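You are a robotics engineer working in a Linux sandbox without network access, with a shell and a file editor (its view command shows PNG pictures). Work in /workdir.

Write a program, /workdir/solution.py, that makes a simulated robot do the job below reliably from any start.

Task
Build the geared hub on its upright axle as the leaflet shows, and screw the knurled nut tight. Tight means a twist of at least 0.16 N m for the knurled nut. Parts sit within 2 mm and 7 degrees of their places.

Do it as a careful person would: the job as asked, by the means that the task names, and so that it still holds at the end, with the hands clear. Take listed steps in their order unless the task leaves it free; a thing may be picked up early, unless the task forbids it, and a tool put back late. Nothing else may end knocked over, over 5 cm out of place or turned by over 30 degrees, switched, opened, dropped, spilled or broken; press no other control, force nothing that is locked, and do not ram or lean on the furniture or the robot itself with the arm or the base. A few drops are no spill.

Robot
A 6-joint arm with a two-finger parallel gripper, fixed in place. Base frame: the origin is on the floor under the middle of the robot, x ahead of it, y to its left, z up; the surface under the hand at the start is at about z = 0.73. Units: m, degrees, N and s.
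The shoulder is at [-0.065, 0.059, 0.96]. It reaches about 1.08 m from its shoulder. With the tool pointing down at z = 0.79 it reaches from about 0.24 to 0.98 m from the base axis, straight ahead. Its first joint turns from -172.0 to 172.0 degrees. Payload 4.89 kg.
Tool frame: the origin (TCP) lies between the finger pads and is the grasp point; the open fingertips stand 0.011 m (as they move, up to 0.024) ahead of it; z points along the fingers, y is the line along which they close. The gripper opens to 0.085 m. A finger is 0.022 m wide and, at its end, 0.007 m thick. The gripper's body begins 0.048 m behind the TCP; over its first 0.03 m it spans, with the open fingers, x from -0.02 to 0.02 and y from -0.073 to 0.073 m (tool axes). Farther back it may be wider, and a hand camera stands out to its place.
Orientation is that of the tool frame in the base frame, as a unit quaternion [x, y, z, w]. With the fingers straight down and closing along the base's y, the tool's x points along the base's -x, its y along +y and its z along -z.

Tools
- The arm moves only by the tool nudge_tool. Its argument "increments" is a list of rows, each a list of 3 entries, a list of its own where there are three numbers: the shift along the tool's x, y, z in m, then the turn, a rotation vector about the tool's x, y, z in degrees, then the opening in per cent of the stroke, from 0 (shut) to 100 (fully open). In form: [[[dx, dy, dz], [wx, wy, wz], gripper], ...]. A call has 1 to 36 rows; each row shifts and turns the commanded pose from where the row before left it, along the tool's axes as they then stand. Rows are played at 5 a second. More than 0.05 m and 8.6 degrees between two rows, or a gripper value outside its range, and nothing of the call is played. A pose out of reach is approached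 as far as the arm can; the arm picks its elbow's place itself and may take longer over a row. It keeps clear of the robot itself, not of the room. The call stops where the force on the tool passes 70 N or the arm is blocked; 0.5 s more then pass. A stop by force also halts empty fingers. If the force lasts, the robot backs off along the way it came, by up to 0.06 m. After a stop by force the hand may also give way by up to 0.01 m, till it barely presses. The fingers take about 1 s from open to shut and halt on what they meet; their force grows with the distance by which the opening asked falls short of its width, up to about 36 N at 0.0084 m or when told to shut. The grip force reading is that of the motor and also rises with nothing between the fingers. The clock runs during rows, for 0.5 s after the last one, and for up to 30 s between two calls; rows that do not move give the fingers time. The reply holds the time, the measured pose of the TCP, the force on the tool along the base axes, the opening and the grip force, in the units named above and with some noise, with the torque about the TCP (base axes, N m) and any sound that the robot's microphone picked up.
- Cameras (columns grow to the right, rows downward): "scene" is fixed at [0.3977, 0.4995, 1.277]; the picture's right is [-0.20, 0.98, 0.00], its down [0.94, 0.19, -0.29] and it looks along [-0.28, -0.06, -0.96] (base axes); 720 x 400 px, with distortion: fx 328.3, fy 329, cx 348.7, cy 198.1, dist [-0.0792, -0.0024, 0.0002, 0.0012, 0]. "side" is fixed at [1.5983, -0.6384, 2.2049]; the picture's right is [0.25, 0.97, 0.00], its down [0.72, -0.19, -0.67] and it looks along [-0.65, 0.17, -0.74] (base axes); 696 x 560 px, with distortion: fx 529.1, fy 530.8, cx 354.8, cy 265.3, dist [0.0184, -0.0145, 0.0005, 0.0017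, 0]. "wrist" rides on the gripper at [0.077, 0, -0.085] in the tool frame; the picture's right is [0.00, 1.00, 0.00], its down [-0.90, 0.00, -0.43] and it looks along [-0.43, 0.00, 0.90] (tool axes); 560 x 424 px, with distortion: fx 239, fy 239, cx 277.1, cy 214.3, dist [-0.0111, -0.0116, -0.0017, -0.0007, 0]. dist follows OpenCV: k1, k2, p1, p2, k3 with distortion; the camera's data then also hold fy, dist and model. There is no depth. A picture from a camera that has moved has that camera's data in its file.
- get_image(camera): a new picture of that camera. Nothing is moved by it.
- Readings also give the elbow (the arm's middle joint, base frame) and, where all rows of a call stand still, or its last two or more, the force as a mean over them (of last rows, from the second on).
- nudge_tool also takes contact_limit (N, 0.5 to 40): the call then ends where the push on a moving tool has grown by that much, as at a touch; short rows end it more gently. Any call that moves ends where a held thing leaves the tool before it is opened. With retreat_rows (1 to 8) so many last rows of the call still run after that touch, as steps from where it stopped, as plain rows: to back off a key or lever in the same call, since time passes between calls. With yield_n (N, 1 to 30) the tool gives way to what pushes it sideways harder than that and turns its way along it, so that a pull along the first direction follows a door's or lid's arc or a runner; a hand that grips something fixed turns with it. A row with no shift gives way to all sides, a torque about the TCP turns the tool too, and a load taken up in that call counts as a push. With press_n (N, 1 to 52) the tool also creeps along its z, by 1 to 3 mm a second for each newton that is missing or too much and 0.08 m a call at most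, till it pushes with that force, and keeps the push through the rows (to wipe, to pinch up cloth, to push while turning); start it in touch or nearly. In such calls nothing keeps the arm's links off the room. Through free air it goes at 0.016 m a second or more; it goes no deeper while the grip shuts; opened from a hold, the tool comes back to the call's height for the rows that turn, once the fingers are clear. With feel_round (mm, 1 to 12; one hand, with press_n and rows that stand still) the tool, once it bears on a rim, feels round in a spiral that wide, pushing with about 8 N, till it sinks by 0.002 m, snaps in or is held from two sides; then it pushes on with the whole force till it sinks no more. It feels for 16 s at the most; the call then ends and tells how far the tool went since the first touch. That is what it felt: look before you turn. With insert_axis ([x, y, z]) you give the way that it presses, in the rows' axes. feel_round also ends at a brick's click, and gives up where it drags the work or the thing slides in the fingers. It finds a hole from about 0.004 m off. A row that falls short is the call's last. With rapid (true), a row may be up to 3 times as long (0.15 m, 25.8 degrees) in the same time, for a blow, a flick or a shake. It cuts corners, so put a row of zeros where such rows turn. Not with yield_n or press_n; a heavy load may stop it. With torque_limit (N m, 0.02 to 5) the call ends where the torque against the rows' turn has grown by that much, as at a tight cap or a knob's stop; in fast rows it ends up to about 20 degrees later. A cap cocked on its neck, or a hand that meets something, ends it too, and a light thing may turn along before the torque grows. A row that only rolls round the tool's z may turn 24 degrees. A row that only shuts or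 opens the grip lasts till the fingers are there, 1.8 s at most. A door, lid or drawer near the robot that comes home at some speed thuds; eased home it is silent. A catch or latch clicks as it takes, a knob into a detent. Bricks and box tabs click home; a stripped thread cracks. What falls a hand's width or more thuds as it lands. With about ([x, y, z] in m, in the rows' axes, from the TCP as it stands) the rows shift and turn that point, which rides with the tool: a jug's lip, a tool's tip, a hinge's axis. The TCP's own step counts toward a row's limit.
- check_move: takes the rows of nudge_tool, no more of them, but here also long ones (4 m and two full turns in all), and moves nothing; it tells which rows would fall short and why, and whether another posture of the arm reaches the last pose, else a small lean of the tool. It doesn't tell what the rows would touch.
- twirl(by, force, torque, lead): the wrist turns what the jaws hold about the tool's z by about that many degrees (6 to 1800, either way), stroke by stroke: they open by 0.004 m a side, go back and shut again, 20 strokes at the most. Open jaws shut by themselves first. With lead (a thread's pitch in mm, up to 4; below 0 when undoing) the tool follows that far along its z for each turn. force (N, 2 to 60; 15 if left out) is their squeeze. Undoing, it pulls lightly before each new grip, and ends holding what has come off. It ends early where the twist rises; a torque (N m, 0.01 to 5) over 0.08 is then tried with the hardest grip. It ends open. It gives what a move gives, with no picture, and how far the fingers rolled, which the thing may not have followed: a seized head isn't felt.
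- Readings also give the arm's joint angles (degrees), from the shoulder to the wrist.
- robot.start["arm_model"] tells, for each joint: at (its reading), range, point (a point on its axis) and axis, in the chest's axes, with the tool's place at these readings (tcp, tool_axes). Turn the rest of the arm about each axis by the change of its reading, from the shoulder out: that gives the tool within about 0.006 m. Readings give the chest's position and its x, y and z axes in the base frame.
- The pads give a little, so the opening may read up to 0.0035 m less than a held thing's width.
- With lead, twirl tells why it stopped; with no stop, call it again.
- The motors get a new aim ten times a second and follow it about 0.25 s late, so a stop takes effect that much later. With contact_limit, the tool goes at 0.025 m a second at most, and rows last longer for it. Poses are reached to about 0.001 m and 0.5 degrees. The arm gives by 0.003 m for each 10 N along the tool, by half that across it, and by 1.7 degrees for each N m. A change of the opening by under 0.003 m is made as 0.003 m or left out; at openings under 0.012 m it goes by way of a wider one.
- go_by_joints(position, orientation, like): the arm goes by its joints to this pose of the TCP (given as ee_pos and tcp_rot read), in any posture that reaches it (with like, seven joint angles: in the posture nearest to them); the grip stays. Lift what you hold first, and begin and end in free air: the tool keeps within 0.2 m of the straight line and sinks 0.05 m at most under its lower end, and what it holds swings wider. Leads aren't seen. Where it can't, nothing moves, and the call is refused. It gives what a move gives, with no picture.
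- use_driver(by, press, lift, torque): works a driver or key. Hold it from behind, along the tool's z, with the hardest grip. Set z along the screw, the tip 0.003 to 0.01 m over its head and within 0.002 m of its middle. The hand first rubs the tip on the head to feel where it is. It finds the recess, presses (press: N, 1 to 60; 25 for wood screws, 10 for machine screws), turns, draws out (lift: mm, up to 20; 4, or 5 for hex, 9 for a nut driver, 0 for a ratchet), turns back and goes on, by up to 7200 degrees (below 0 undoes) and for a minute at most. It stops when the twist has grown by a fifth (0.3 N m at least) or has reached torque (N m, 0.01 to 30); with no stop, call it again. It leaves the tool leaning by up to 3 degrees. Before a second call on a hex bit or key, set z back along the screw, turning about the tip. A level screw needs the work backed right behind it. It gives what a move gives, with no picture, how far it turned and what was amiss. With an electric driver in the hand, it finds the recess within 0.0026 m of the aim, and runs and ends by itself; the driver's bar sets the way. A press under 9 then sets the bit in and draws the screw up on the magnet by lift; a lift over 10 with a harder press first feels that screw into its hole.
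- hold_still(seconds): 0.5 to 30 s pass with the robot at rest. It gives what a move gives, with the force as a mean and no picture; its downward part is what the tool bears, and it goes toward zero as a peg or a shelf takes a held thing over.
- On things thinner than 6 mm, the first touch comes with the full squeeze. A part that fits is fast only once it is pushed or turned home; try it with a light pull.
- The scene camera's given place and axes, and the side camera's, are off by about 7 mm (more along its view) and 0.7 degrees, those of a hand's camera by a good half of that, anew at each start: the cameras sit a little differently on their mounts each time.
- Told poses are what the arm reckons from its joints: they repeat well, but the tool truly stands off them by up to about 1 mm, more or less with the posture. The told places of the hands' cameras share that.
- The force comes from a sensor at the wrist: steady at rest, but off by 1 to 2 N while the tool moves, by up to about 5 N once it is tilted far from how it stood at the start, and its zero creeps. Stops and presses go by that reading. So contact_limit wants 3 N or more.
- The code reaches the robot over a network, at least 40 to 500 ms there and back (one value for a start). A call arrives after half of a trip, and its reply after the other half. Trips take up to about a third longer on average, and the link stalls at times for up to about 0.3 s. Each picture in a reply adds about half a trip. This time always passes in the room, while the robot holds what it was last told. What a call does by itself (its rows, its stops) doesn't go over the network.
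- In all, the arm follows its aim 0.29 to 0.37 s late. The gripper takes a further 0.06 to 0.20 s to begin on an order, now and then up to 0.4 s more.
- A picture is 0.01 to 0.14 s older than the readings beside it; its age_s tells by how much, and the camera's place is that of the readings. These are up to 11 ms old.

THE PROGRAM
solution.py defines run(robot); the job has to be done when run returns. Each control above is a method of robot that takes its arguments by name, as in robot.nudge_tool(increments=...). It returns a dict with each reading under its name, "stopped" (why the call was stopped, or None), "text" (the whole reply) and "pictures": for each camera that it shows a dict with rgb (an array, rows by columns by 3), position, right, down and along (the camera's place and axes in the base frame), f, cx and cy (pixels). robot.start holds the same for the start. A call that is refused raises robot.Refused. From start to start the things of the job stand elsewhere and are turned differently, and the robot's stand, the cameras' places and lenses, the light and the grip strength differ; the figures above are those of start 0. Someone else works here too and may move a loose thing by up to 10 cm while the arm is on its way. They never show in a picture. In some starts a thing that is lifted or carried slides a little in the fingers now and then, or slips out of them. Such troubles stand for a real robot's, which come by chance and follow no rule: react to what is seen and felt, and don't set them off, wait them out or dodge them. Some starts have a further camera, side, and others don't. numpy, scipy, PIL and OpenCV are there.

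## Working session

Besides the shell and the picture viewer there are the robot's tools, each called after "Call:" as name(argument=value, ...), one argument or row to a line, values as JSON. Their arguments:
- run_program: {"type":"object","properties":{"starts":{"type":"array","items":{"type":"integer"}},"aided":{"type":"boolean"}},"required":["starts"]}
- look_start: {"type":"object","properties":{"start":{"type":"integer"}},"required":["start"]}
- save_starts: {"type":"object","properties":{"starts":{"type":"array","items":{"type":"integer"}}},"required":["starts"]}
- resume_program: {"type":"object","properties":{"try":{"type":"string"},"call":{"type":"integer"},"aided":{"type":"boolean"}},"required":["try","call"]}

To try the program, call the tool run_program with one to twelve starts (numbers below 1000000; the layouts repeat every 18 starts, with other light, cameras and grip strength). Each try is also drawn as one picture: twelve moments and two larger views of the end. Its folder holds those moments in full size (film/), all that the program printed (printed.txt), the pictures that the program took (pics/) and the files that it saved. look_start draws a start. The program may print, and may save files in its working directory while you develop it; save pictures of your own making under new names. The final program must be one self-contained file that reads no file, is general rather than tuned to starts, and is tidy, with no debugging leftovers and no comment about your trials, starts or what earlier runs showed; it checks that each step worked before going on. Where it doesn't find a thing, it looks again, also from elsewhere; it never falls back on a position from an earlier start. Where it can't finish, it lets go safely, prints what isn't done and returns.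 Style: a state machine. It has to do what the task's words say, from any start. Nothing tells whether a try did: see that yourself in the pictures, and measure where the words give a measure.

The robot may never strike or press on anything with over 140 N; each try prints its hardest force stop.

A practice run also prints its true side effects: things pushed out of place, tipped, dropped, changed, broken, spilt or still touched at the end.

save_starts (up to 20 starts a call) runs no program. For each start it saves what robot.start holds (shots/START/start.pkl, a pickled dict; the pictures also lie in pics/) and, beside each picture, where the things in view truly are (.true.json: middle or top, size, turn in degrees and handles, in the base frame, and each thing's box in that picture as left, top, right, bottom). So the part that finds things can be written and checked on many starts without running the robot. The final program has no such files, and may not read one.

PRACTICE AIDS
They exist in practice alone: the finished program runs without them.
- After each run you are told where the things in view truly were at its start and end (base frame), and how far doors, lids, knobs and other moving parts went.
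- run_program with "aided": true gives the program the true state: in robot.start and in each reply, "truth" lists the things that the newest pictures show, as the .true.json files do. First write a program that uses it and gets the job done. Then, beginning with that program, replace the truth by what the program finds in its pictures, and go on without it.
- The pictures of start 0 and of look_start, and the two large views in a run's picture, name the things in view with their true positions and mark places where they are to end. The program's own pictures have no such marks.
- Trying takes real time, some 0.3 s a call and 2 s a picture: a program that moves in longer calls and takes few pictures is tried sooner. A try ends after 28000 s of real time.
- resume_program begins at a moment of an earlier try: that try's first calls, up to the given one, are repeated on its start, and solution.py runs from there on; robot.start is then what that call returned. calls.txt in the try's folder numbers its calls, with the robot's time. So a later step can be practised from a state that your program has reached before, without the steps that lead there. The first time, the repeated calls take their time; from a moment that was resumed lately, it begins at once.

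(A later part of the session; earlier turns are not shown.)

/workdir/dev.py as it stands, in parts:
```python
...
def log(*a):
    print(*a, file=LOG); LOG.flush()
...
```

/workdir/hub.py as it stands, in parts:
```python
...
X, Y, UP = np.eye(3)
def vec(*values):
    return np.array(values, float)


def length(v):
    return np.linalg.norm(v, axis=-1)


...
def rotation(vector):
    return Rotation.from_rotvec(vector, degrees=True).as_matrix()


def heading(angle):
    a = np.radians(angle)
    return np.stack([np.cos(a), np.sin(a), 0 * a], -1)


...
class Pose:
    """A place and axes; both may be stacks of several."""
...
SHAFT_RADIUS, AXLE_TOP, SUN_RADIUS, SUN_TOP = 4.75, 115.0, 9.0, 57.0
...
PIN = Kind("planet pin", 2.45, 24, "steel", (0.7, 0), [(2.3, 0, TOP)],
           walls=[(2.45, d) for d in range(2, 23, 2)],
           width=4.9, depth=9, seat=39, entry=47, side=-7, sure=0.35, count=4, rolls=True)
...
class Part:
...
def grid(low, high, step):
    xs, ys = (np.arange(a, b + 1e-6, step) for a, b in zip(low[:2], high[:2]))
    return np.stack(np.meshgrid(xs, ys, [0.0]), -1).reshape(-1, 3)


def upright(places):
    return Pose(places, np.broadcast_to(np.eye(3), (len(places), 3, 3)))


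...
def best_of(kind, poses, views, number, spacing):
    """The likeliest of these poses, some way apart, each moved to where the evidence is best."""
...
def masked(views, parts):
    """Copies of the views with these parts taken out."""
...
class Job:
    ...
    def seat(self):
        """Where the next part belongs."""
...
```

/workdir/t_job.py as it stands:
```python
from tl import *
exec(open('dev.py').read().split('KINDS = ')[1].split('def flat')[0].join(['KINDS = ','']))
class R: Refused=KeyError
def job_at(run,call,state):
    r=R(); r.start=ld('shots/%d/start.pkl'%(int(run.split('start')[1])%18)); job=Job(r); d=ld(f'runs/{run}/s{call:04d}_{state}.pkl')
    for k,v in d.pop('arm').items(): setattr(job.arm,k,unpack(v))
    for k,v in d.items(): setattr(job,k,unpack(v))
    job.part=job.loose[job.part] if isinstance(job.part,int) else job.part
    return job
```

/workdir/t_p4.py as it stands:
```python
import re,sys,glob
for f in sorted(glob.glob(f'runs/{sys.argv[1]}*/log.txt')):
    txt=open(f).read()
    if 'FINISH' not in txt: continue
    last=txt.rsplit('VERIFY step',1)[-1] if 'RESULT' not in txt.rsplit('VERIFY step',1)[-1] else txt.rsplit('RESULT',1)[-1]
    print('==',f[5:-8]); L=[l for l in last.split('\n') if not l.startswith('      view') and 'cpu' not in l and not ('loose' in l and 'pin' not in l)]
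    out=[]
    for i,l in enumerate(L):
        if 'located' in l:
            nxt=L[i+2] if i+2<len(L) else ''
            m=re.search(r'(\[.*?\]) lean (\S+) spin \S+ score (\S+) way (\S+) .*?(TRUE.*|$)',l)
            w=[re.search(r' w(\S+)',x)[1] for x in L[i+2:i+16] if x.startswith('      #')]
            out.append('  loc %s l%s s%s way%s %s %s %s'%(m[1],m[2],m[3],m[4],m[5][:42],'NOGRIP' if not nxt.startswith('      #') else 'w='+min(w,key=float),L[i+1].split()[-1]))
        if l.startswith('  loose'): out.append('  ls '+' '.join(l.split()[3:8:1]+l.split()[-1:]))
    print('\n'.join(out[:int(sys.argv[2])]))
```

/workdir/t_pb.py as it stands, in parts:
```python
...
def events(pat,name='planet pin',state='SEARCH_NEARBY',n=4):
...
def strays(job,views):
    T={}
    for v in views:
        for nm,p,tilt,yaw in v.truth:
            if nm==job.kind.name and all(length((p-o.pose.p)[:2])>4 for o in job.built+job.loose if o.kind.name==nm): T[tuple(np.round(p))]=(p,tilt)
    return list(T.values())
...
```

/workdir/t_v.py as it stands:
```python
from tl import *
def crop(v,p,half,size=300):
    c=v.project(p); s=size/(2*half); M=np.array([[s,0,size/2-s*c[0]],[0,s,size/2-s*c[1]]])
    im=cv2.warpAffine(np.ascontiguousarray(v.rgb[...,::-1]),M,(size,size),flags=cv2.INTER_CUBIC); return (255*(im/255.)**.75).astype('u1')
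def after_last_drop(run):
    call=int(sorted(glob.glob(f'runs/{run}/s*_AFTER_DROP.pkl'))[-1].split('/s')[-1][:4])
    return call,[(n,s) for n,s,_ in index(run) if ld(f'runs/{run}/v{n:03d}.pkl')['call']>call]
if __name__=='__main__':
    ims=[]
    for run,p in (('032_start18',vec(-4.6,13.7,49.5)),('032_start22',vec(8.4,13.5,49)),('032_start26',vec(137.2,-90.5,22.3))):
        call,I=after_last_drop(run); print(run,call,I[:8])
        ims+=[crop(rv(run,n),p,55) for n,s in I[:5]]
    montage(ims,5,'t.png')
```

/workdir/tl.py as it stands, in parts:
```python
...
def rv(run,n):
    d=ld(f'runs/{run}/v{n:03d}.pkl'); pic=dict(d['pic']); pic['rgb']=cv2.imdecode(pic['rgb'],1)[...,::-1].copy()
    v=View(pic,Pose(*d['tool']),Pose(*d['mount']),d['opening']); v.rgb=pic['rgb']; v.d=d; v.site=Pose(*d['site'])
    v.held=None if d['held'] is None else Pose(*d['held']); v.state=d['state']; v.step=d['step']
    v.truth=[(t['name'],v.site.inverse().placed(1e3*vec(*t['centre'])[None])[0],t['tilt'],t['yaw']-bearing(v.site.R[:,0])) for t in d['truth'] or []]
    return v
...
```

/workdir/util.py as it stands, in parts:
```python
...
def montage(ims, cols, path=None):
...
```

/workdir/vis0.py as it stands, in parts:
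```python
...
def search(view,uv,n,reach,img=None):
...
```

```bash
cd /workdir && export OMP_NUM_THREADS=1 OPENBLAS_NUM_THREADS=1 && grep -c "forced drop" runs/039*/log.txt; for s in 200 201 202 204 205 208; do echo "== $s"; grep -E "^  all" runs/039_start$s/log.txt | tail -1; done; python t_p4.py 039 14 | cut -c1-150
```

```text
runs/039_start200/log.txt:7
runs/039_start201/log.txt:9
runs/039_start202/log.txt:5
runs/039_start204/log.txt:17
runs/039_start205/log.txt:13
runs/039_start207/log.txt:3
runs/039_start208/log.txt:6
runs/039_start209/log.txt:11
== 200
  all [([0, 13, 51], 180), ([16, -2, 51], 0), ([-1, -18, 51], 0), ([-24, -25, 16], 90)]
== 201
  all [([17, 0, 51], 180), ([12, -1, 49], 90), ([2, -16, 51], 0)]
== 202
  all []
== 204
  all [([17, 2, 51], 180), ([3, -15, 51], 180), ([12, 1, 49], 90)]
== 205
  all [([92, -30, 2], 90), ([-1, -17, 51], 0), ([92, 14, 2], 90)]
== 208
  all []
== 039_start200
  ls [6.89, 27.43, 15.45] lean 90.0 0.57
  ls [-21.89, -24.03, 15.45] lean 90.0 0.81
  loc [-23.63, -22.74, 15.42] l90.0 s0.53 way-73 TRUE [-23.8, -24.6, 16.0] tilt 90 yaw -163 NOGRIP 958
  ls [-275.85, 68.78, 27.5] lean 0.0 0.81
  ls [278.94, -151.84, 4.0] lean 0.0 0.91
  ls [-213.84, -54.52, 12.0] lean 0.0 0.88
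  ls [-129.82, -24.77, 11.5] lean 0.0 0.87
  ls [200.42, 30.98, 11.0] lean 0.0 0.81
  ls [327.69, -180.36, -0.23] lean 43.1 0.52
  ls [332.55, -42.16, 4.5] lean 0.0 0.85
  ls [-130.36, 69.86, 11.5] lean 0.0 0.69
  ls [189.55, -72.11, 5.0] lean 0.0 0.72
  ls [114.24, 23.76, 5.0] lean 0.0 0.68
  ls [235.64, -92.85, 5.0] lean 0.0 0.67
== 039_start201
  ls [9.7, 25.06, 15.45] lean 90.0 0.48
  ls [-14.5, 163.19, -9.55] lean 90.0 0.53
  ls [-14.5, 163.19, -9.55] lean 90.0 0.53
  loc [-14.74, 163.61, -9.56] l90.0 s0.55 way-75 TRUE [-13.7, 163.2, -10.3] tilt 90 yaw -16 NOGRIP 696
  ls [-335.15, -1.91, 27.5] lean 0.0 0.84
  ls [247.79, -188.65, -8.0] lean 0.0 0.89
  ls [-201.73, -102.11, 12.0] lean 0.0 0.90
  ls [-129.88, -25.36, 11.5] lean 0.0 0.87
  ls [199.61, 29.46, 11.0] lean 0.0 0.84
  ls [112.45, 123.67, 5.0] lean 0.0 0.84
  ls [333.08, 96.99, 4.5] lean 0.0 0.85
  ls [-130.21, 69.44, 11.5] lean 0.0 0.69
  ls [272.66, 133.84, 5.0] lean 0.0 0.72
  ls [152.52, -33.02, 5.0] lean 0.0 0.71
== 039_start202
  ls [-306.2, -0.2, 27.5] lean 0.0 0.77
  ls [-6.83, 89.31, 4.0] lean 0.0 0.94
  ls [-205.22, 33.14, 12.0] lean 0.0 0.86
  ls [-129.58, -24.87, 11.5] lean 0.0 0.87
  ls [200.41, 28.95, 11.0] lean 0.0 0.83
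  ls [-123.48, 26.15, 5.0] lean 0.0 0.88
  ls [345.77, -56.55, 4.5] lean 0.0 0.80
  ls [-129.82, 70.25, 11.5] lean 0.0 0.68
  ls [248.56, 128.02, 5.0] lean 0.0 0.68
  ls [234.07, -84.06, 5.0] lean 0.0 0.63
  ls [297.18, 64.96, 5.0] lean 0.0 0.61
  ls [-44.3, -161.74, 5.0] lean 0.0 0.60
  ls [-305.22, -1.02, 27.5] lean 0.0 0.79
  ls [-7.12, 89.29, 4.0] lean 0.0 0.83
== 039_start204
  ls [22.44, -177.17, -9.55] lean 90.0 0.46
  ls [96.25, -182.67, -9.55] lean 90.0 0.44
  ls [96.25, -182.67, -9.55] lean 90.0 0.44
  ls [-24.42, -163.09, 12.0] lean 0.0 0.29
  loc [93.39, -175.92, -9.5] l90.0 s0.39 way-25  NOGRIP 1426
  ls [-374.47, 81.95, 27.5] lean 0.0 0.79
  ls [111.09, -186.2, -2.54] lean 27.3 0.80
  ls [-163.39, -183.7, 9.75] lean 22.1 0.64
  ls [-129.55, -25.07, 11.5] lean 0.0 0.89
  ls [200.2, 29.52, 11.0] lean 0.0 0.85
  ls [49.32, 100.35, 5.0] lean 0.0 0.91
  ls [321.51, 96.22, 4.5] lean 0.0 0.84
  ls [-130.13, 70.11, 11.5] lean 0.0 0.71
  ls [13.42, -173.54, 5.0] lean 0.0 0.66
== 039_start205
  ls [-19.95, -166.29, 2.45] lean 90.0 0.28
  ls [93.8, -30.23, 2.45] lean 90.0 0.51
  ls [92.04, 15.8, 2.45] lean 90.0 0.83
  loc [90.96, 15.42, 2.49] l90.0 s0.53 way79 TRUE [91.5, 14.5, 1.7] tilt 90 yaw -11 w=12.7 1146
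  ls [-19.95, -166.29, 2.45] lean 90.0 0.28
  ls [93.8, -30.23, 2.45] lean 90.0 0.51
  ls [91.76, 15.48, 2.45] lean 90.0 0.50
  loc [91.74, 15.5, 2.44] l90.0 s0.58 way88 TRUE [91.5, 14.5, 1.7] tilt 90 yaw -11 w=12.5 1175
  loc [95.74, -29.9, 2.56] l90.0 s0.63 way71 TRUE [94.5, -29.5, 1.7] tilt 90 yaw 162 w=0.0 1192
  ls [-339.17, -14.21, 27.5] lean 0.0 0.76
  ls [175.97, -37.89, 4.0] lean 0.0 0.81
  ls [15.21, -148.32, 12.0] lean 0.0 0.75
  ls [-129.78, -24.78, 11.5] lean 0.0 0.88
  ls [199.8, 29.74, 11.0] lean 0.0 0.86
== 039_start208
  ls [126.43, -112.47, 2.45] lean 90.0 0.36
  ls [29.23, -161.32, 12.0] lean 0.0 0.32
  ls [-392.57, -12.02, 27.5] lean 0.0 0.75
  ls [356.54, -182.14, -2.75] lean 38.3 0.74
  ls [-318.98, -147.38, 12.0] lean 0.0 0.80
  ls [-129.2, -24.93, 11.5] lean 0.0 0.83
  ls [199.97, 29.89, 11.0] lean 0.0 0.79
  ls [-62.14, 114.19, 5.0] lean 0.0 0.88
  ls [279.9, 114.18, 4.5] lean 0.0 0.85
  ls [-130.21, 70.37, 11.5] lean 0.0 0.70
  ls [342.25, 3.26, 5.0] lean 0.0 0.66
  ls [119.88, -22.82, 5.0] lean 0.0 0.62
  ls [11.46, -165.69, 5.0] lean 0.0 0.61
  ls [275.2, -187.39, -7.0] lean 0.0 0.60
```

```bash
cd /workdir && cat > t_real.py <<'E'
import glob,re
for f in sorted(glob.glob('runs/0[23]*/log.txt')):
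    L=open(f).read().split('\n'); st=''
    for i,l in enumerate(L):
        if l.startswith('AFTER_DROP'):
            prev=[x for x in L[max(0,i-40):i] if re.match('[A-Z_]{4,} step',x)]
            if any('forced' in x for x in L[i-4:i]): continue
            calls=[x for x in L[max(0,i-12):i] if x.startswith('      #')]
            d=[x for x in L[i:i+8] if 'dropped at' in x]
            if calls: print(f[5:-8],l.split(' call')[0][16:],'| in',prev[-1].split()[0] if prev else '', re.sub(r' F \[.*?\] Mz \S+','',calls[-1].strip())[:125])
E
python t_real.py | grep -E "left the tool|pin" | cut -c1-175
```

```text
028_start0 10 cage plate | in GRASP #498 t751 r3 [-129.35, -25.15, 55.93] [-269.9, 0.1] w30.0 stopped in row 3: the held thing left the tool; the commanded pose 
028_start7 2 planet pin | in GRASP #182 t289 r3 [274.84, -131.69, 64.22] [89.9, 0.0] w0.0 stopped in row 3: the held thing left the tool; the commanded pose is 
028_start7 3 planet pin | in CARRY #246 t386 r15 [27.12, -7.07, 164.1] [-184.5, -0.5] w0.0 stopped in row 14: the held thing left the tool; the commanded pose i
029_start10 2 planet pin | in GRASP #181 t264 r3 [275.45, -131.33, 64.16] [-269.9, -0.1] w0.0 stopped in row 3: the held thing left the tool; the commanded pose 
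029_start10 11 gear ring | in CARRY #528 t742 r14 [-278.26, -129.84, 94.74] [85.7, 0.2] w12.0 stopped in row 4: the held thing left the tool; the commanded pose 
029_start15 1 planet cage | in CARRY #165 t241 r13 [-268.89, -49.57, 93.56] [87.5, -25.0] w0.0 stopped in row 4: the held thing left the tool; the commanded pose 
029_start15 2 planet pin | in GRASP #228 t324 r3 [274.44, -132.19, 63.55] [89.8, 0.3] w0.0 stopped in row 3: the held thing left the tool; the commanded pose is 
029_start15 3 planet pin | in GRASP #291 t408 r3 [275.13, -132.38, 63.75] [89.8, 0.2] w0.0 stopped in row 3: the held thing left the tool; the commanded pose is 
029_start4 4 planet pin | in GRASP #281 t414 r3 [124.56, -132.24, 64.15] [-269.7, -0.1] w0.0 stopped in row 3: the held thing left the tool; the commanded pose 
029_start4 13 hub shell | in CARRY #609 t878 r13 [-186.17, -0.51, 134.97] [86.0, -0.0] w0.0 stopped in row 6: the held thing left the tool; the commanded pose i
029_start5 4 planet pin | in GRASP #279 t444 r3 [176.09, -132.33, 63.88] [-269.8, -0.2] w0.0 stopped in row 3: the held thing left the tool; the commanded pose 
029_start9 1 planet cage | in GRASP #151 t233 r3 [-199.44, -146.88, 55.02] [85.2, -24.5] w26.5 stopped in row 3: the held thing left the tool; the commanded pose
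029_start9 4 planet pin | in CARRY #281 t421 r26 [99.02, -45.03, 119.32] [-11.2, 0.2] w0.0 stopped in row 15: the held thing left the tool; the commanded pose i
029_start9 5 planet pin | in SET_DOWN #485 t737 r3 conta=5.0 [179.05, -144.47, 32.69] [-256.8, 32.7] w0.0 stopped in row 3: the held thing left the tool; the comma
031_start27 1 planet cage | in CARRY #151 t252 r11 [-26.77, -15.03, 154.32] [89.3, -25.0] w6.7 stopped in row 10: the held thing left the tool; the commanded pose
031_start5 0 red bearing | in CARRY #78 t110 r9 [0.06, 4.32, 150.47] [89.9, -24.8] w0.0 stopped in row 9: the held thing left the tool; the commanded pose is now
032_start18 2 planet pin | in CARRY #522 t763 r11 [224.67, -132.03, 93.08] [-269.9, -0.2] w0.0 stopped in row 1: the held thing left the tool; the commanded pose
032_start18 5 planet pin | in GRASP #779 t1148 r3 [125.58, -72.97, 63.87] [89.9, 0.2] w0.0 stopped in row 3: the held thing left the tool; the commanded pose is 
032_start26 2 planet pin | in CARRY #187 t333 r13 [85.58, -57.7, 133.07] [-268.9, -0.2] w0.0 stopped in row 9: the held thing left the tool; the commanded pose i
032_start26 4 planet pin | in CARRY #312 t552 r26 [111.17, -76.34, 101.74] [24.1, 0.2] w0.0 stopped in row 11: the held thing left the tool; the commanded pose i
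033_start36 3 planet pin | in GRASP #267 t476 r3 [124.91, -132.06, 64.08] [-269.9, -0.1] w0.0 stopped in row 3: the held thing left the tool; the commanded pose 
033_start36 5 planet pin | in GRASP #371 t659 r3 [125.2, -131.48, 63.59] [-270.0, -0.1] w0.0 stopped in row 3: the held thing left the tool; the commanded pose i
033_start48 9 planet gear | in CARRY #543 t754 r15 [57.21, -28.72, 138.59] [19.4, -0.6] w0.0 heard: thud stopped in row 12: the held thing left the tool; the comm
033_start49 5 planet pin | in CARRY #311 t416 r15 [108.05, -69.39, 109.9] [47.2, 0.1] w0.0 stopped in row 8: the held thing left the tool; the commanded pose is 
033_start49 5 planet pin | in CARRY #342 t454 r15 [50.0, -38.14, 128.1] [34.4, -0.5] w0.0 stopped in row 10: the held thing left the tool; the commanded pose is 
034_start121 2 planet pin | in GRASP #180 t242 r3 [224.4, -132.88, 64.22] [89.8, 0.4] w0.0 stopped in row 3: the held thing left the tool; the commanded pose is n
034_start121 11 gear ring | in GRASP #537 t710 r3 [-300.47, 96.49, 57.3] [86.9, -0.1] w39.3 stopped in row 3: the held thing left the tool; the commanded pose is 
034_start121 12 cross clutch | in CARRY #601 t790 r9 [-113.78, 62.1, 88.5] [90.0, 0.2] w0.0 stopped in row 3: the held thing left the tool; the commanded pose is now
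035_start110 0 cage plate | in GRASP #729 t1071 r3 [-146.47, -14.5, 54.45] [-220.8, -15.0] w10.5 stopped in row 3: the held thing left the tool; the commanded pos
035_start110 0 planet pin | in SET_DOWN #1178 t1750 r16 [256.63, -85.43, 93.68] [-210.0, -42.9] w0.0 stops so far: 1, the hardest at 70 N stopped in row 4: the held 
035_start121 0 cage plate | in GRASP #695 t867 r3 [25.6, -110.45, 48.41] [-269.7, -0.1] w31.5 stopped in row 3: the held thing left the tool; the commanded pose i
035_start121 0 planet pin | in GRASP #1225 t1530 r3 [258.55, -99.68, 48.21] [-251.9, -55.3] w1.5
036_start121 0 red bearing | in GRASP #1366 t1886 r3 [-265.41, -115.49, 52.12] [-269.7, -25.0] w0.0 stopped in row 3: the held thing left the tool; the commanded p
038_start200 2 planet pin | in SET_DOWN #253 t369 r16 [100.38, -66.34, 95.69] [-195.1, 23.2] w0.0 stopped in row 4: the held thing left the tool; the commanded pose 
038_start200 3 planet pin | in GRASP #805 t1181 r3 [-14.95, -116.85, 63.7] [-270.0, -0.0] w0.0 stopped in row 3: the held thing left the tool; the commanded pose 
038_start203 3 planet pin | in SET_DOWN #445 t687 r16 [93.33, -24.46, 101.56] [10.5, -33.8] w0.0 stopped in row 5: the held thing left the tool; the commanded pose i
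038_start203 3 planet pin | in SET_DOWN #602 t922 r20 [240.81, -31.11, 94.77] [-233.7, -54.6] w0.0 stopped in row 19: the held thing left the tool; the commanded pos
038_start204 4 planet pin | in SET_DOWN #393 t523 r16 [91.13, -72.91, 96.06] [-247.5, 22.9] w0.0 stopped in row 4: the held thing left the tool; the commanded pose i
039_start200 2 planet pin | in GRASP #220 t329 r3 [225.98, -131.32, 64.54] [-269.8, -0.2] w0.0
039_start200 4 planet pin | in GRASP #573 t836 r3 [50.17, -52.69, 65.13] [-244.5, 35.1] w0.0 stopped in row 3: the held thing left the tool; the commanded pose is
039_start204 2 planet pin | in GRASP #189 t258 r3 [274.7, -131.44, 63.65] [-269.9, -0.2] w0.0 stopped in row 3: the held thing left the tool; the commanded pose i
039_start204 2 planet pin | in GRASP #407 t544 r3 [125.09, -131.87, 64.02] [-269.8, -0.1] w0.0 stopped in row 3: the held thing left the tool; the commanded pose 
039_start204 2 planet pin | in GRASP #502 t668 r3 [135.7, -36.38, 63.41] [-269.8, -0.2] w0.0 stopped in row 3: the held thing left the tool; the commanded pose is
039_start205 3 planet pin | in GRASP #437 t616 r3 [113.93, -119.17, 64.08] [-269.9, -0.0] w0.0 stopped in row 3: the held thing left the tool; the commanded pose 
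039_start205 3 planet pin | in SET_DOWN #891 t1256 r13 [268.0, -54.69, 53.98] [-229.5, 35.1] w0.0 stopped in row 13: the held thing left the tool; the commanded pose
```

```bash
cd /workdir && sed -n '/^GRASP step 3 pin call 1146/,/^SURVEY/p;/^GRASP step 3 planet pin call 1146/,/^SURVEY/p' runs/039_start205/log.txt | grep -vE "loose|view|cpu|all \[" | sed 's/stopped in //' | cut -c1-170 | head -60; grep -c "" runs/039_start205/log.txt
```

```text
GRASP step 3 planet pin call 1146
      #1147 t1622 r9 [90.75, 14.24, 56.78] [78.6, 35.3] w84.8 F [-0.1, -1.6, 0.7] Mz 0.07 
      #1148 t1624 r2 [90.45, 14.94, 56.78] [78.6, 35.4] w12.7 F [0.3, -1.7, 0.6] Mz 0.11 
      #1149 t1625 r1 [90.45, 14.94, 56.78] [78.6, 35.4] w12.7 F [0.2, -1.8, 0.8] Mz 0.09 
  climb [-1.93, -0.42, 1.37] score 0.45 TRUE [91.5, 14.5, 1.7] tilt 90 yaw -11
      #1151 t1627 r5 conta=5.0 [90.95, 14.14, 36.48] [79.0, 35.0] w12.7 F [-0.0, -1.5, 0.6] Mz 0.06 
      #1152 t1628 r2 conta=5.0 [90.95, 13.94, 33.28] [79.0, 35.0] w12.7 F [0.5, -1.8, 1.1] Mz 0.11 
      #1153 t1629 r2 conta=5.0 [90.85, 14.54, 31.98] [79.0, 35.1] w12.7 F [0.1, -1.8, 5.3] Mz 0.05 
      #1154 t1630 r2 conta=5.0 [90.85, 14.54, 31.98] [79.0, 34.9] w12.7 F [-0.1, -1.9, 1.9] Mz 0.07 row 2: TOUCH
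      #1155 t1632 r3 [90.75, 14.34, 61.28] [78.9, 34.9] w12.7 F [-0.5, -2.3, 0.2] Mz 0.03 
SEARCH_NEARBY step 3 planet pin call 1155
      #1156 t1633 r2 [91.05, 14.54, 92.98] [79.0, 35.0] w12.7 F [0.2, -1.5, 0.6] Mz 0.07 
      #1157 t1635 r2 [91.15, 14.54, 93.08] [79.0, 35.0] w85.3 F [0.1, -1.5, 0.9] Mz 0.07 
      #1158 t1638 r12 [66.77, 41.35, 126.08] [50.0, -24.9] w85.3 F [1.7, -0.3, -2.2] Mz -0.12 
      #1159 t1639 r1 [66.77, 41.25, 125.98] [50.0, -25.0] w85.3 F [1.7, -0.0, -2.3] Mz -0.11 
      #1161 t1641 r4 [67.22, -28.45, 126.28] [50.0, -24.9] w85.3 F [1.9, 1.0, -1.8] Mz -0.08 
      #1162 t1642 r1 [67.12, -28.35, 126.08] [50.0, -25.0] w85.3 F [1.7, 0.9, -2.0] Mz -0.08 
      #1164 t1645 r11 [114.72, -28.88, 125.88] [-230.0, -25.1] w85.3 F [0.5, -1.3, -0.6] Mz 0.03 
      #1165 t1646 r1 [114.62, -28.88, 125.78] [-230.1, -25.1] w85.3 F [0.4, -1.4, -0.9] Mz 0.03 
      #1167 t1648 r5 [114.0, 81.32, 124.78] [-230.0, -25.1] w85.3 F [0.9, -1.7, -1.4] Mz 0.01 
      #1168 t1649 r1 [114.2, 81.22, 124.98] [-230.1, -25.1] w85.3 F [0.9, -1.8, -1.3] Mz 0.02 
  truth TRUE [91.5, 14.5, 1.7] tilt 90 yaw -11
LOCATE step 3 planet pin call 1169
      #1170 t1652 r6 [92.05, 15.73, 70.18] [-234.7, -0.1] w85.3 F [0.2, -0.4, -0.1] Mz 0.01 
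      #1171 t1653 r1 [92.05, 15.63, 69.98] [-234.7, -0.2] w85.3 F [0.5, -0.6, -0.3] Mz 0.01 
      #1173 t1656 r9 [91.95, 15.93, 69.08] [-175.1, -0.1] w85.3 F [1.4, -0.5, 0.6] Mz 0.02 
      #1174 t1656 r1 [91.95, 15.93, 69.08] [-175.2, -0.1] w85.3 F [1.1, -0.5, 0.6] Mz 0.02 
  located planet pin [91.74, 15.5, 2.44] lean 90.0 spin -1.8 score 0.58 way 88 from stand [] TRUE [91.5, 14.5, 1.7] tilt 90 yaw -11
GRASP step 3 planet pin call 1175
      #1176 t1661 r15 [90.84, 0.43, 56.78] [88.4, 35.2] w85.3 F [-0.4, -2.0, 1.2] Mz 0.01 
      #1177 t1663 r2 [90.84, 0.43, 56.58] [88.4, 35.2] w12.5 F [-0.2, -1.8, 1.2] Mz 0.03 
      #1178 t1664 r1 [90.84, 0.43, 56.58] [88.4, 35.2] w12.5 F [-0.2, -1.7, 1.1] Mz 0.03 
  climb [0.96, 0.5, -0.68] score 0.24 TRUE [91.5, 14.5, 1.7] tilt 90 yaw -11
      #1180 t1666 r5 conta=5.0 [91.54, 0.73, 36.58] [88.3, 35.0] w12.5 F [0.3, -1.8, 1.1] Mz 0.06 
      #1181 t1667 r2 conta=5.0 [91.54, 1.03, 33.48] [88.3, 35.1] w12.5 F [0.1, -2.2, 1.7] Mz 0.05 
      #1182 t1669 r2 conta=5.0 [91.44, 0.73, 31.98] [88.4, 35.1] w12.5 F [-0.2, -2.0, 4.1] Mz 0.04 
      #1183 t1670 r2 conta=5.0 [91.44, 0.73, 31.98] [88.3, 35.1] w12.5 F [-0.4, -1.6, 2.5] Mz 0.02 row 2: TOUCH
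      #1184 t1671 r3 [91.34, 0.73, 61.98] [88.3, 35.1] w12.5 F [0.1, -1.6, 0.4] Mz 0.05 
LOCATE step 3 planet pin call 1184
      #1185 t1672 r1 [91.24, 0.63, 61.78] [88.3, 35.0] w12.5 F [-0.1, -1.7, 0.5] Mz 0.03 
      #1186 t1674 r2 [91.24, 0.63, 61.78] [88.3, 35.0] w85.3 F [-0.0, -1.8, 0.7] Mz 0.04 
      #1187 t1677 r8 [93.52, -30.07, 69.48] [74.8, 0.2] w85.3 F [1.1, -0.3, -0.6] Mz 0.02 
      #1188 t1678 r1 [93.52, -30.07, 69.48] [74.8, 0.2] w85.3 F [1.4, -0.4, -0.4] Mz 0.02 
      #1190 t1681 r11 [93.42, -30.17, 69.38] [-5.1, 0.0] w85.3 F [0.7, -0.5, -0.7] Mz 0.01 
      #1191 t1682 r1 [93.52, -30.17, 69.48] [-5.0, 0.0] w85.3 F [0.7, -0.7, -0.6] Mz 0.01 
  located planet pin [95.74, -29.9, 2.56] lean 90.0 spin -19.4 score 0.63 way 71 from stand [] TRUE [94.5, -29.5, 1.7] tilt 90 yaw 162
GRASP step 3 planet pin call 1192
      #1193 t1686 r12 [91.91, -42.27, 57.78] [70.6, 35.2] w85.3 F [0.3, -0.7, 1.7] Mz 0.09 
      #1194 t1688 r2 [91.91, -42.27, 57.68] [70.5, 35.2] w13.2 F [0.1, -1.0, 1.5] Mz 0.09 
      #1195 t1689 r1 [91.91, -42.27, 57.68] [70.5, 35.2] w13.2 F [-0.1, -0.9, 1.6] Mz 0.07 
  climb [-0.81, 1.46, 0.57] score 0.44 TRUE [94.5, -29.5, 1.7] tilt 90 yaw 162
      #1197 t1691 r5 conta=5.0 [90.71, -42.57, 35.58] [70.5, 35.2] w13.2 F [-0.5, -1.9, 1.4] Mz 0.07 
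      #1198 t1692 r2 conta=5.0 [91.61, -41.87, 32.58] [70.5, 35.2] w13.2 F [-0.7, -1.6, 2.1] Mz 0.04 
      #1199 t1693 r2 conta=5.0 [91.51, -42.17, 30.38] [70.5, 35.3] w13.2 F [-0.0, -1.6, 2.6] Mz 0.05 
      #1200 t1694 r2 conta=5.0 [92.51, -42.07, 29.18] [70.4, 35.4] w12.7 F [1.8, -1.8, 5.7] Mz 0.06 
      #1201 t1696 r2 conta=3.5 [92.81, -42.37, 28.38] [70.4, 35.4] w12.7 F [1.2, -2.3, 0.0] Mz 0.05 row 2: TOUCH
      #1202 t1697 r1 [92.31, -42.07, 29.48] [70.9, 34.8] w13.2 F [1.7, -0.5, 1.0] Mz 0.02 
      #1203 t1698 r2 [91.61, -41.77, 29.58] [70.9, 34.8] w0.0 F [0.4, -1.0, 2.3] Mz 0.13 
      #1204 t1700 r2 [91.91, -41.97, 29.68] [70.9, 34.8] w12.7 F [1.6, -2.7, 0.6] Mz 0.11 
      #1205 t1701 r3 [91.31, -42.27, 59.18] [70.9, 34.8] w12.7 F [0.6, -1.8, 0.2] Mz 0.15 
2305
```

```bash
cd /workdir && cat > t_gs.py <<'E'
import glob,re,sys,collections
C=collections.Counter()
for f in sorted(glob.glob(f'runs/{sys.argv[1]}*/log.txt')):
    B=re.split(r'\n(?=[A-Z_]{4,} step)',open(f).read())
    for a,b,c in zip(B,B[1:],B[2:]):
        if b.startswith('GRASP') and 'pin' in b.split('\n')[0] and 'located' in a:
            m=re.search(r'located planet pin (\[.*?\]) lean (\S+) .*?way (\S+) .*?(TRUE \[.*?\]|$)',a,re.M)
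            if float(m[2])<8 and 'held' in b and c.startswith('CARRY'): C['direct']+=1; continue
            calls=re.findall(r'#\d+ t\d+ \S+(?: conta=\S+)? (\[.*?\]) (\[.*?\]) w(\S+).*',b)
            ok='held' in b
            w=[float(x[2]) for x in calls]
            kind='ends' if w and any(30<x<34 for x in w) else 'side'
            C[kind,ok,bool(calls)]+=1
            if calls and (not ok or kind=='ends'): print(f[9:-8],b.split('\n')[0].split()[-1],kind,ok,m[1],m[2],'way',m[3],m[4],calls[-2][:2],w[-4:],c.split()[0])
print(C)
E
python t_gs.py 039 | cut -c1-220
```

```text
start200 654 ends True [-3.43, -40.15, 15.45] 90.0 way -1 TRUE [-4.8, -42.6, 16.0] ('[-3.55, -45.17, 37.33]', '[89.1, 0.3]') [31.7, 31.7, 24.8, 24.8] SET_DOWN
start200 765 side False [-5.08, -62.15, 2.49] 90.0 way -25 TRUE [-5.7, -62.6, 2.0] ('[8.93, -69.43, 27.94]', '[-25.1, 15.0]') [12.2, 0.0, 13.0, 13.0] LOCATE
start200 822 side False [-6.55, -61.82, 2.46] 90.0 way -22 TRUE [-6.7, -62.6, 2.0] ('[8.22, -67.92, 57.24]', '[-22.2, 15.0]') [12.2, 12.2, 12.2, 12.2] SEARCH_NEARBY
start204 1552 side False [-6.51, -164.99, 2.4] 90.0 way -13 TRUE [8.6, -22.0, 16.1] ('[-29.99, -159.78, 22.29]', '[-192.7, -54.8]') [12.8, 0.0, 12.8, 12.8] SEARCH_NEARBY
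start205 522 ends True [17.01, -28.91, 15.51] 90.0 way 40 TRUE [17.5, -31.5, 15.7] ('[23.71, -36.31, 37.29]', '[-230.6, -0.2]') [31.6, 31.6, 24.4, 24.4] SET_DOWN
start205 615 side False [94.35, -29.16, 2.4] 90.0 way 66 TRUE [94.5, -29.5, 1.7] ('[91.01, -39.26, 29.99]', '[65.7, 35.3]') [12.7, 12.7, 12.5, 12.7] SEARCH_NEARBY
start205 644 side False [95.2, -29.52, 2.47] 90.0 way 73 TRUE [94.5, -29.5, 1.7] ('[92.81, -42.26, 29.09]', '[72.6, 35.0]') [12.7, 12.7, 12.7, 13.2] LOCATE
start205 661 ends True [35.18, -1.47, 15.4] 90.0 way -82 TRUE [36.5, -1.5, 15.7] ('[44.84, -0.22, 37.38]', '[7.9, -0.1]') [32.1, 32.1, 24.8, 24.8] SET_DOWN
start205 850 ends True [31.81, 10.73, 15.45] 90.0 way -48 TRUE [31.5, 9.5, 15.7] ('[39.06, 17.57, 37.28]', '[42.0, 0.2]') [31.6, 31.6, 24.4, 24.4] SET_DOWN
start205 1146 side False [90.96, 15.42, 2.49] 90.0 way 79 TRUE [91.5, 14.5, 1.7] ('[90.85, 14.54, 31.98]', '[79.0, 34.9]') [12.7, 12.7, 12.7, 12.7] SEARCH_NEARBY
start205 1175 side False [91.74, 15.5, 2.44] 90.0 way 88 TRUE [91.5, 14.5, 1.7] ('[91.44, 0.73, 31.98]', '[88.3, 35.1]') [12.5, 12.5, 12.5, 12.5] LOCATE
start205 1192 side False [95.74, -29.9, 2.56] 90.0 way 71 TRUE [94.5, -29.5, 1.7] ('[91.91, -41.97, 29.68]', '[70.9, 34.8]') [13.2, 0.0, 12.7, 12.7] LOCATE
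start205 1255 side False [93.28, 14.77, 2.53] 90.0 way 80 TRUE [91.5, 14.5, 1.7] ('[91.54, 1.73, 32.09]', '[80.0, 35.1]') [13.2, 13.6, 13.2, 13.6] SEARCH_NEARBY
start205 1284 side False [91.02, 16.28, 2.53] 90.0 way 79 TRUE [91.5, 14.5, 1.7] ('[91.25, 15.63, 31.98]', '[78.8, 34.9]') [12.5, 12.5, 12.5, 12.5] SEARCH_NEARBY
start205 1313 side False [91.6, 15.33, 2.45] 90.0 way 88 TRUE [91.5, 14.5, 1.7] ('[91.24, 0.33, 31.88]', '[88.1, 34.9]') [13.2, 13.2, 13.2, 13.2] LOCATE
start205 1330 side False [92.71, -28.62, 2.44] 90.0 way 67 TRUE [92.5, -29.5, 1.7] ('[89.91, -34.97, 31.88]', '[66.3, 34.8]') [13.2, 13.2, 13.2, 13.2] LOCATE
start205 1419 side False [92.2, -28.11, 2.48] 90.0 way 66 TRUE [92.5, -29.5, 1.7] ('[91.01, -32.77, 29.88]', '[65.6, 35.1]') [12.7, 12.5, 12.5, 12.7] LOCATE
start205 1436 side False [92.96, 14.97, 2.48] 90.0 way 74 TRUE [91.5, 14.5, 1.7] ('[90.24, 6.73, 32.08]', '[74.2, 34.9]') [13.2, 13.2, 13.2, 13.2] LOCATE
start205 1525 side False [91.26, 15.39, 2.35] 90.0 way 78 TRUE [91.5, 14.5, 1.7] ('[91.25, 12.33, 31.79]', '[78.0, 35.3]') [13.2, 13.2, 13.2, 13.2] LOCATE
start205 1542 side False [94.51, -29.5, 2.57] 90.0 way 74 TRUE [92.5, -29.5, 1.7] ('[91.11, -42.17, 31.89]', '[74.3, 35.0]') [13.2, 13.2, 13.2, 13.2] LOCATE
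start208 404 ends True [13.99, -28.92, 15.52] 90.0 way 12 TRUE [13.6, -29.8, 15.8] ('[16.19, -38.76, 37.63]', '[-257.6, 0.0]') [31.9, 31.9, 24.5, 24.5] SET_DOWN
start209 293 side False [32.42, 64.25, 2.45] 90.0 way 17 TRUE [31.9, 64.9, 2.7] ('[54.17, 71.19, 25.73]', '[16.7, -50.2]') [12.8, 12.8, 12.8, 12.8] SEARCH_NEARBY
start209 425 side False [32.36, 64.88, 2.5] 90.0 way 13 TRUE [31.9, 64.9, 2.7] ('[53.96, 70.0, 30.02]', '[12.5, -55.4]') [13.6, 13.6, 13.2, 13.2] SEARCH_NEARBY
start209 605 side False [32.76, 62.87, 2.33] 90.0 way 16 TRUE [31.9, 64.9, 2.7] ('[51.37, 68.12, 32.83]', '[15.7, 5.1]') [12.8, 12.8, 12.8, 12.8] SEARCH_NEARBY
start209 684 side False [33.23, 63.34, 2.43] 90.0 way 18 TRUE [31.9, 64.9, 2.7] ('[47.06, 68.19, 33.34]', '[18.5, 10.2]') [12.8, 12.8, 12.8, 12.8] SEARCH_NEARBY
start209 777 ends True [10.54, -62.49, 2.47] 90.0 way -10 TRUE [9.1, -64.1, 2.7] ('[8.79, -72.07, 24.14]', '[79.7, 0.0]') [32.4, 32.4, 24.4, 24.4] SET_DOWN
Counter({'direct': 90, ('side', True, True): 55, ('side', False, False): 21, ('side', False, True): 20, ('ends', True, True): 6})
```

```bash
cd /workdir && export OMP_NUM_THREADS=1 OPENBLAS_NUM_THREADS=1 && cat > t_pc.py <<'E'
from t_pb import *
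from t_v import crop
ims=[]; LOOK=replace(PIN)
def on_cage(kind,views,pins):
    places=grid(vec(-22,-22),vec(22,22),1.0); places=places[(length(places)>SUN_RADIUS+2)&(length(places)<22)]
    axes=rotation(90*heading(np.arange(0,180,12)))
    sets=upright(places+59*UP),Pose(np.repeat(places+49.45*UP,len(axes),0),np.tile(axes,(len(places),1,1)))
    views=masked(views,pins); out=[]
    for poses in sets:
        for o in pins: poses=poses[length((poses.p-o.pose.p)[:,:2])>4]
        out+=best_of(kind,poses,views,1,5)
    return out
for pat in ('039','038_start203'):
  for run,call,job,ns,first in events(pat,state='VERIFY',n=2):
    views=[rv(run,n) for n in ns]; pins=[p for p in job.built if p.kind is PIN]
    S=[(p.round().tolist(),t) for p,t in strays(job,views) if length(p[:2])<25 and p[2]>45 and length(p-job.seat.p)>3.5]
    seated=any(length(p-job.seat.p)<3.5 for p,t in strays(job,views))
    if seated: pins=pins+[Part(PIN,job.seat)]
    R=[on_cage(k,views,pins) for k in (PIN,LOOK)]
    if S or any(f.score>.3 for F in R for f in F): print(run[4:],call,S,*['| '+' '.join('%.2f%s'%(f.score,str(f.pose.p.round().astype(int).tolist()).replace(' ','')) for f in F) for F in R],flush=True)
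    else: print('.',end='')
    if S and len(ims)<16: ims+=[crop(v,vec(0,0,50),75,250) for v in views]
montage(ims,4,'t.png')
E
time python t_pc.py | cut -c1-200
```

```text
start200 186 [] | 0.24[-8,-10,49] | 0.25[5,-13,59] 0.32[-9,17,49]
start200 282 [] | 0.15[-9,17,49] | 0.27[5,-13,59] 0.36[-9,17,49]
start200 356 [] | 0.35[-9,-9,49] | 0.26[-5,-12,59] 0.40[-10,-9,49]
start200 389 [] | 0.43[2,-21,49] | 0.24[5,-10,59] 0.46[2,-21,49]
start200 444 [] | 0.33[-4,12,49] | 0.29[-6,8,59] 0.45[13,-12,49]
start200 537 [] | 0.36[-6,8,59] 0.32[-3,12,49] | 0.29[-6,8,59] 0.47[8,-20,49]
start200 640 [] | 0.42[-7,9,59] 0.34[-2,11,49] | 0.33[-6,16,59] 0.52[5,-15,49]
start200 723 [] | 0.42[-8,11,59] 0.32[-7,9,49] | 0.34[-8,11,59] 0.37[-9,11,49]
start200 916 [] | 0.36[-8,11,59] 0.40[-2,10,49] | 0.36[-8,11,59] 0.40[-2,10,49]
start201 184 [] | 0.36[-10,-10,49] | 0.38[-10,-9,49]
..start201 375 [([13.0, 0.0, 49.0], 90)] | 0.33[11,6,49] | 0.49[12,0,49]
start201 450 [([12.0, 0.0, 49.0], 90)] | 0.43[7,9,49] | 0.26[20,-3,59] 0.44[8,8,49]
start201 654 [([12.0, -1.0, 49.0], 90)] | 0.39[11,1,49] | 0.46[6,-21,49]
..start202 349 [] | 0.25[9,9,49] | 0.22[20,-6,59] 0.32[14,6,49]
start202 376 [] | 0.28[11,6,49] | 0.44[6,-20,49]
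start202 441 [] | 0.35[-6,12,49] | 0.36[9,-14,49]
start202 506 [([16.0, -8.0, 60.0], 0)] | 0.51[15,-9,59] 0.31[11,-6,49] | 0.53[15,-9,59] 0.26[11,-13,49]
start202 595 [([16.0, -8.0, 60.0], 0)] | 0.61[16,-10,59] 0.32[-5,12,49] | 0.58[16,-10,59] 0.40[-6,12,49]
start204 253 [([10.0, -23.0, 49.0], 0)] | 0.27[-10,-8,49] | 0.21[-6,-12,59] 0.28[-9,-9,49]
start204 290 [([10.0, -23.0, 49.0], 0)] | 0.28[-10,-8,49] | 0.21[-6,-12,59] 0.30[-9,-9,49]
start204 355 [([10.0, -23.0, 49.0], 0)] | 0.30[-9,-9,49] | 0.21[6,-11,59] 0.31[-9,-9,49]
.start204 563 [] | 0.31[-8,-9,49] | 0.23[-6,-12,59] 0.29[-5,-11,49]
..start204 762 [] | 0.50[-5,-12,49] | 0.54[-8,-10,49]
start204 807 [] | 0.37[2,-8,59] 0.21[7,-10,49] | 0.25[8,-11,59] 0.36[-4,-10,49]
start204 931 [] | 0.60[9,-9,49] | 0.27[8,-11,59] 0.74[14,-2,49]
start204 968 [] | 0.62[14,-2,49] | 0.23[10,8,59] 0.75[14,-3,49]
start204 1005 [] | 0.58[9,-9,49] | 0.25[6,-10,59] 0.57[12,-6,49]
start204 1070 [] | 0.31[4,-9,59] 0.59[14,-2,49] | 0.29[8,-11,59] 0.74[14,-2,49]
start204 1163 [] | 0.60[14,-2,49] | 0.31[8,-11,59] 0.74[14,-3,49]
start204 1268 [([13.0, 1.0, 49.0], 90)] | 0.60[7,-10,49] | 0.24[11,7,59] 0.64[7,-10,49]
start204 1370 [([12.0, 1.0, 49.0], 90)] | 0.30[21,5,59] 0.44[9,-7,49] | 0.40[22,4,59] 0.58[12,-2,49]
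start205 215 [] | 0.30[-9,-9,49] | 0.31[-9,-9,49]
start205 339 [] | 0.32[-8,-9,49] | 0.33[-8,-9,49]
start205 382 [] | 0.47[-9,-11,49] | 0.53[-6,-14,49]
.start205 591 [([-19.0, -9.0, 59.0], 0)] | 0.76[-18,-9,59] 0.30[-20,-8,49] | 0.55[-18,-9,59] 0.33[-20,-8,49]
start205 761 [([-19.0, -9.0, 59.0], 0)] | 0.73[-18,-9,59] 0.27[-18,-8,49] | 0.54[-18,-9,59] 0.36[-14,-9,49]
start205 826 [([-19.0, -9.0, 59.0], 0)] | 0.73[-19,-9,59] 0.29[-18,-8,49] | 0.54[-19,-9,59] 0.34[-16,-9,49]
start205 952 [([-19.0, -9.0, 59.0], 0)] | 0.74[-19,-8,59] 0.35[-18,-8,49] | 0.53[-19,-9,59] 0.38[-19,-8,49]
start205 1122 [([-19.0, -9.0, 59.0], 0)] | 0.76[-18,-8,59] 0.29[-18,-8,49] | 0.55[-19,-9,59] 0.36[-14,-10,49]
.start207 255 [] | 0.39[-8,-9,49] | 0.24[-7,-19,59] 0.40[-9,-8,49]
.start207 325 [] | 0.36[9,8,49] | 0.22[-2,-21,59] 0.32[15,6,49]
.start207 423 [] | 0.31[5,-17,49] | 0.26[-6,9,59] 0.32[5,-17,49]
start207 484 [] | 0.33[-9,8,49] | 0.26[1,-21,59] 0.33[-6,13,49]
..start208 357 [] | 0.41[-9,-9,49] | 0.22[-7,-20,59] 0.41[-9,-9,49]
.start208 510 [] | 0.25[-7,10,59] 0.37[11,2,49] | 0.25[12,3,59] 0.43[11,-13,49]
.start209 341 [] | 0.40[4,-8,49] | 0.40[4,-8,49]
start209 374 [] | 0.43[11,6,49] | 0.47[9,7,49]
start209 401 [] | 0.31[-3,12,49] | 0.54[6,-20,49]
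start209 522 [] | 0.35[-3,12,49] | 0.25[-6,9,59] 0.49[6,-21,49]
start209 652 [] | 0.31[11,2,49] | 0.47[6,-21,49]
start209 753 [] | 0.27[-8,10,49] | 0.28[-7,11,59] 0.54[10,-6,49]
start209 846 [] | 0.33[-11,2,49] | 0.26[-5,10,59] 0.53[10,-5,49]
.start203 285 [] | 0.41[-9,-9,49] | 0.21[7,-20,59] 0.42[-6,-14,49]
...start203 811 [] | 0.28[-4,11,49] | 0.44[8,-19,49]
start203 854 [] | 0.23[-13,15,59] 0.41[8,-14,49] | 0.26[-13,15,59] 0.46[7,-20,49]
start203 909 [] | 0.23[-7,12,59] 0.29[-5,12,49] | 0.27[-7,12,59] 0.31[-5,11,49]
start203 998 [([-12.0, 1.0, 55.0], 25)] | 0.48[-8,12,59] 0.32[-2,10,49] | 0.32[-8,12,59] 0.34[-10,3,49]
real	0m38.513s
user	0m37.777s
sys	0m0.409s
```

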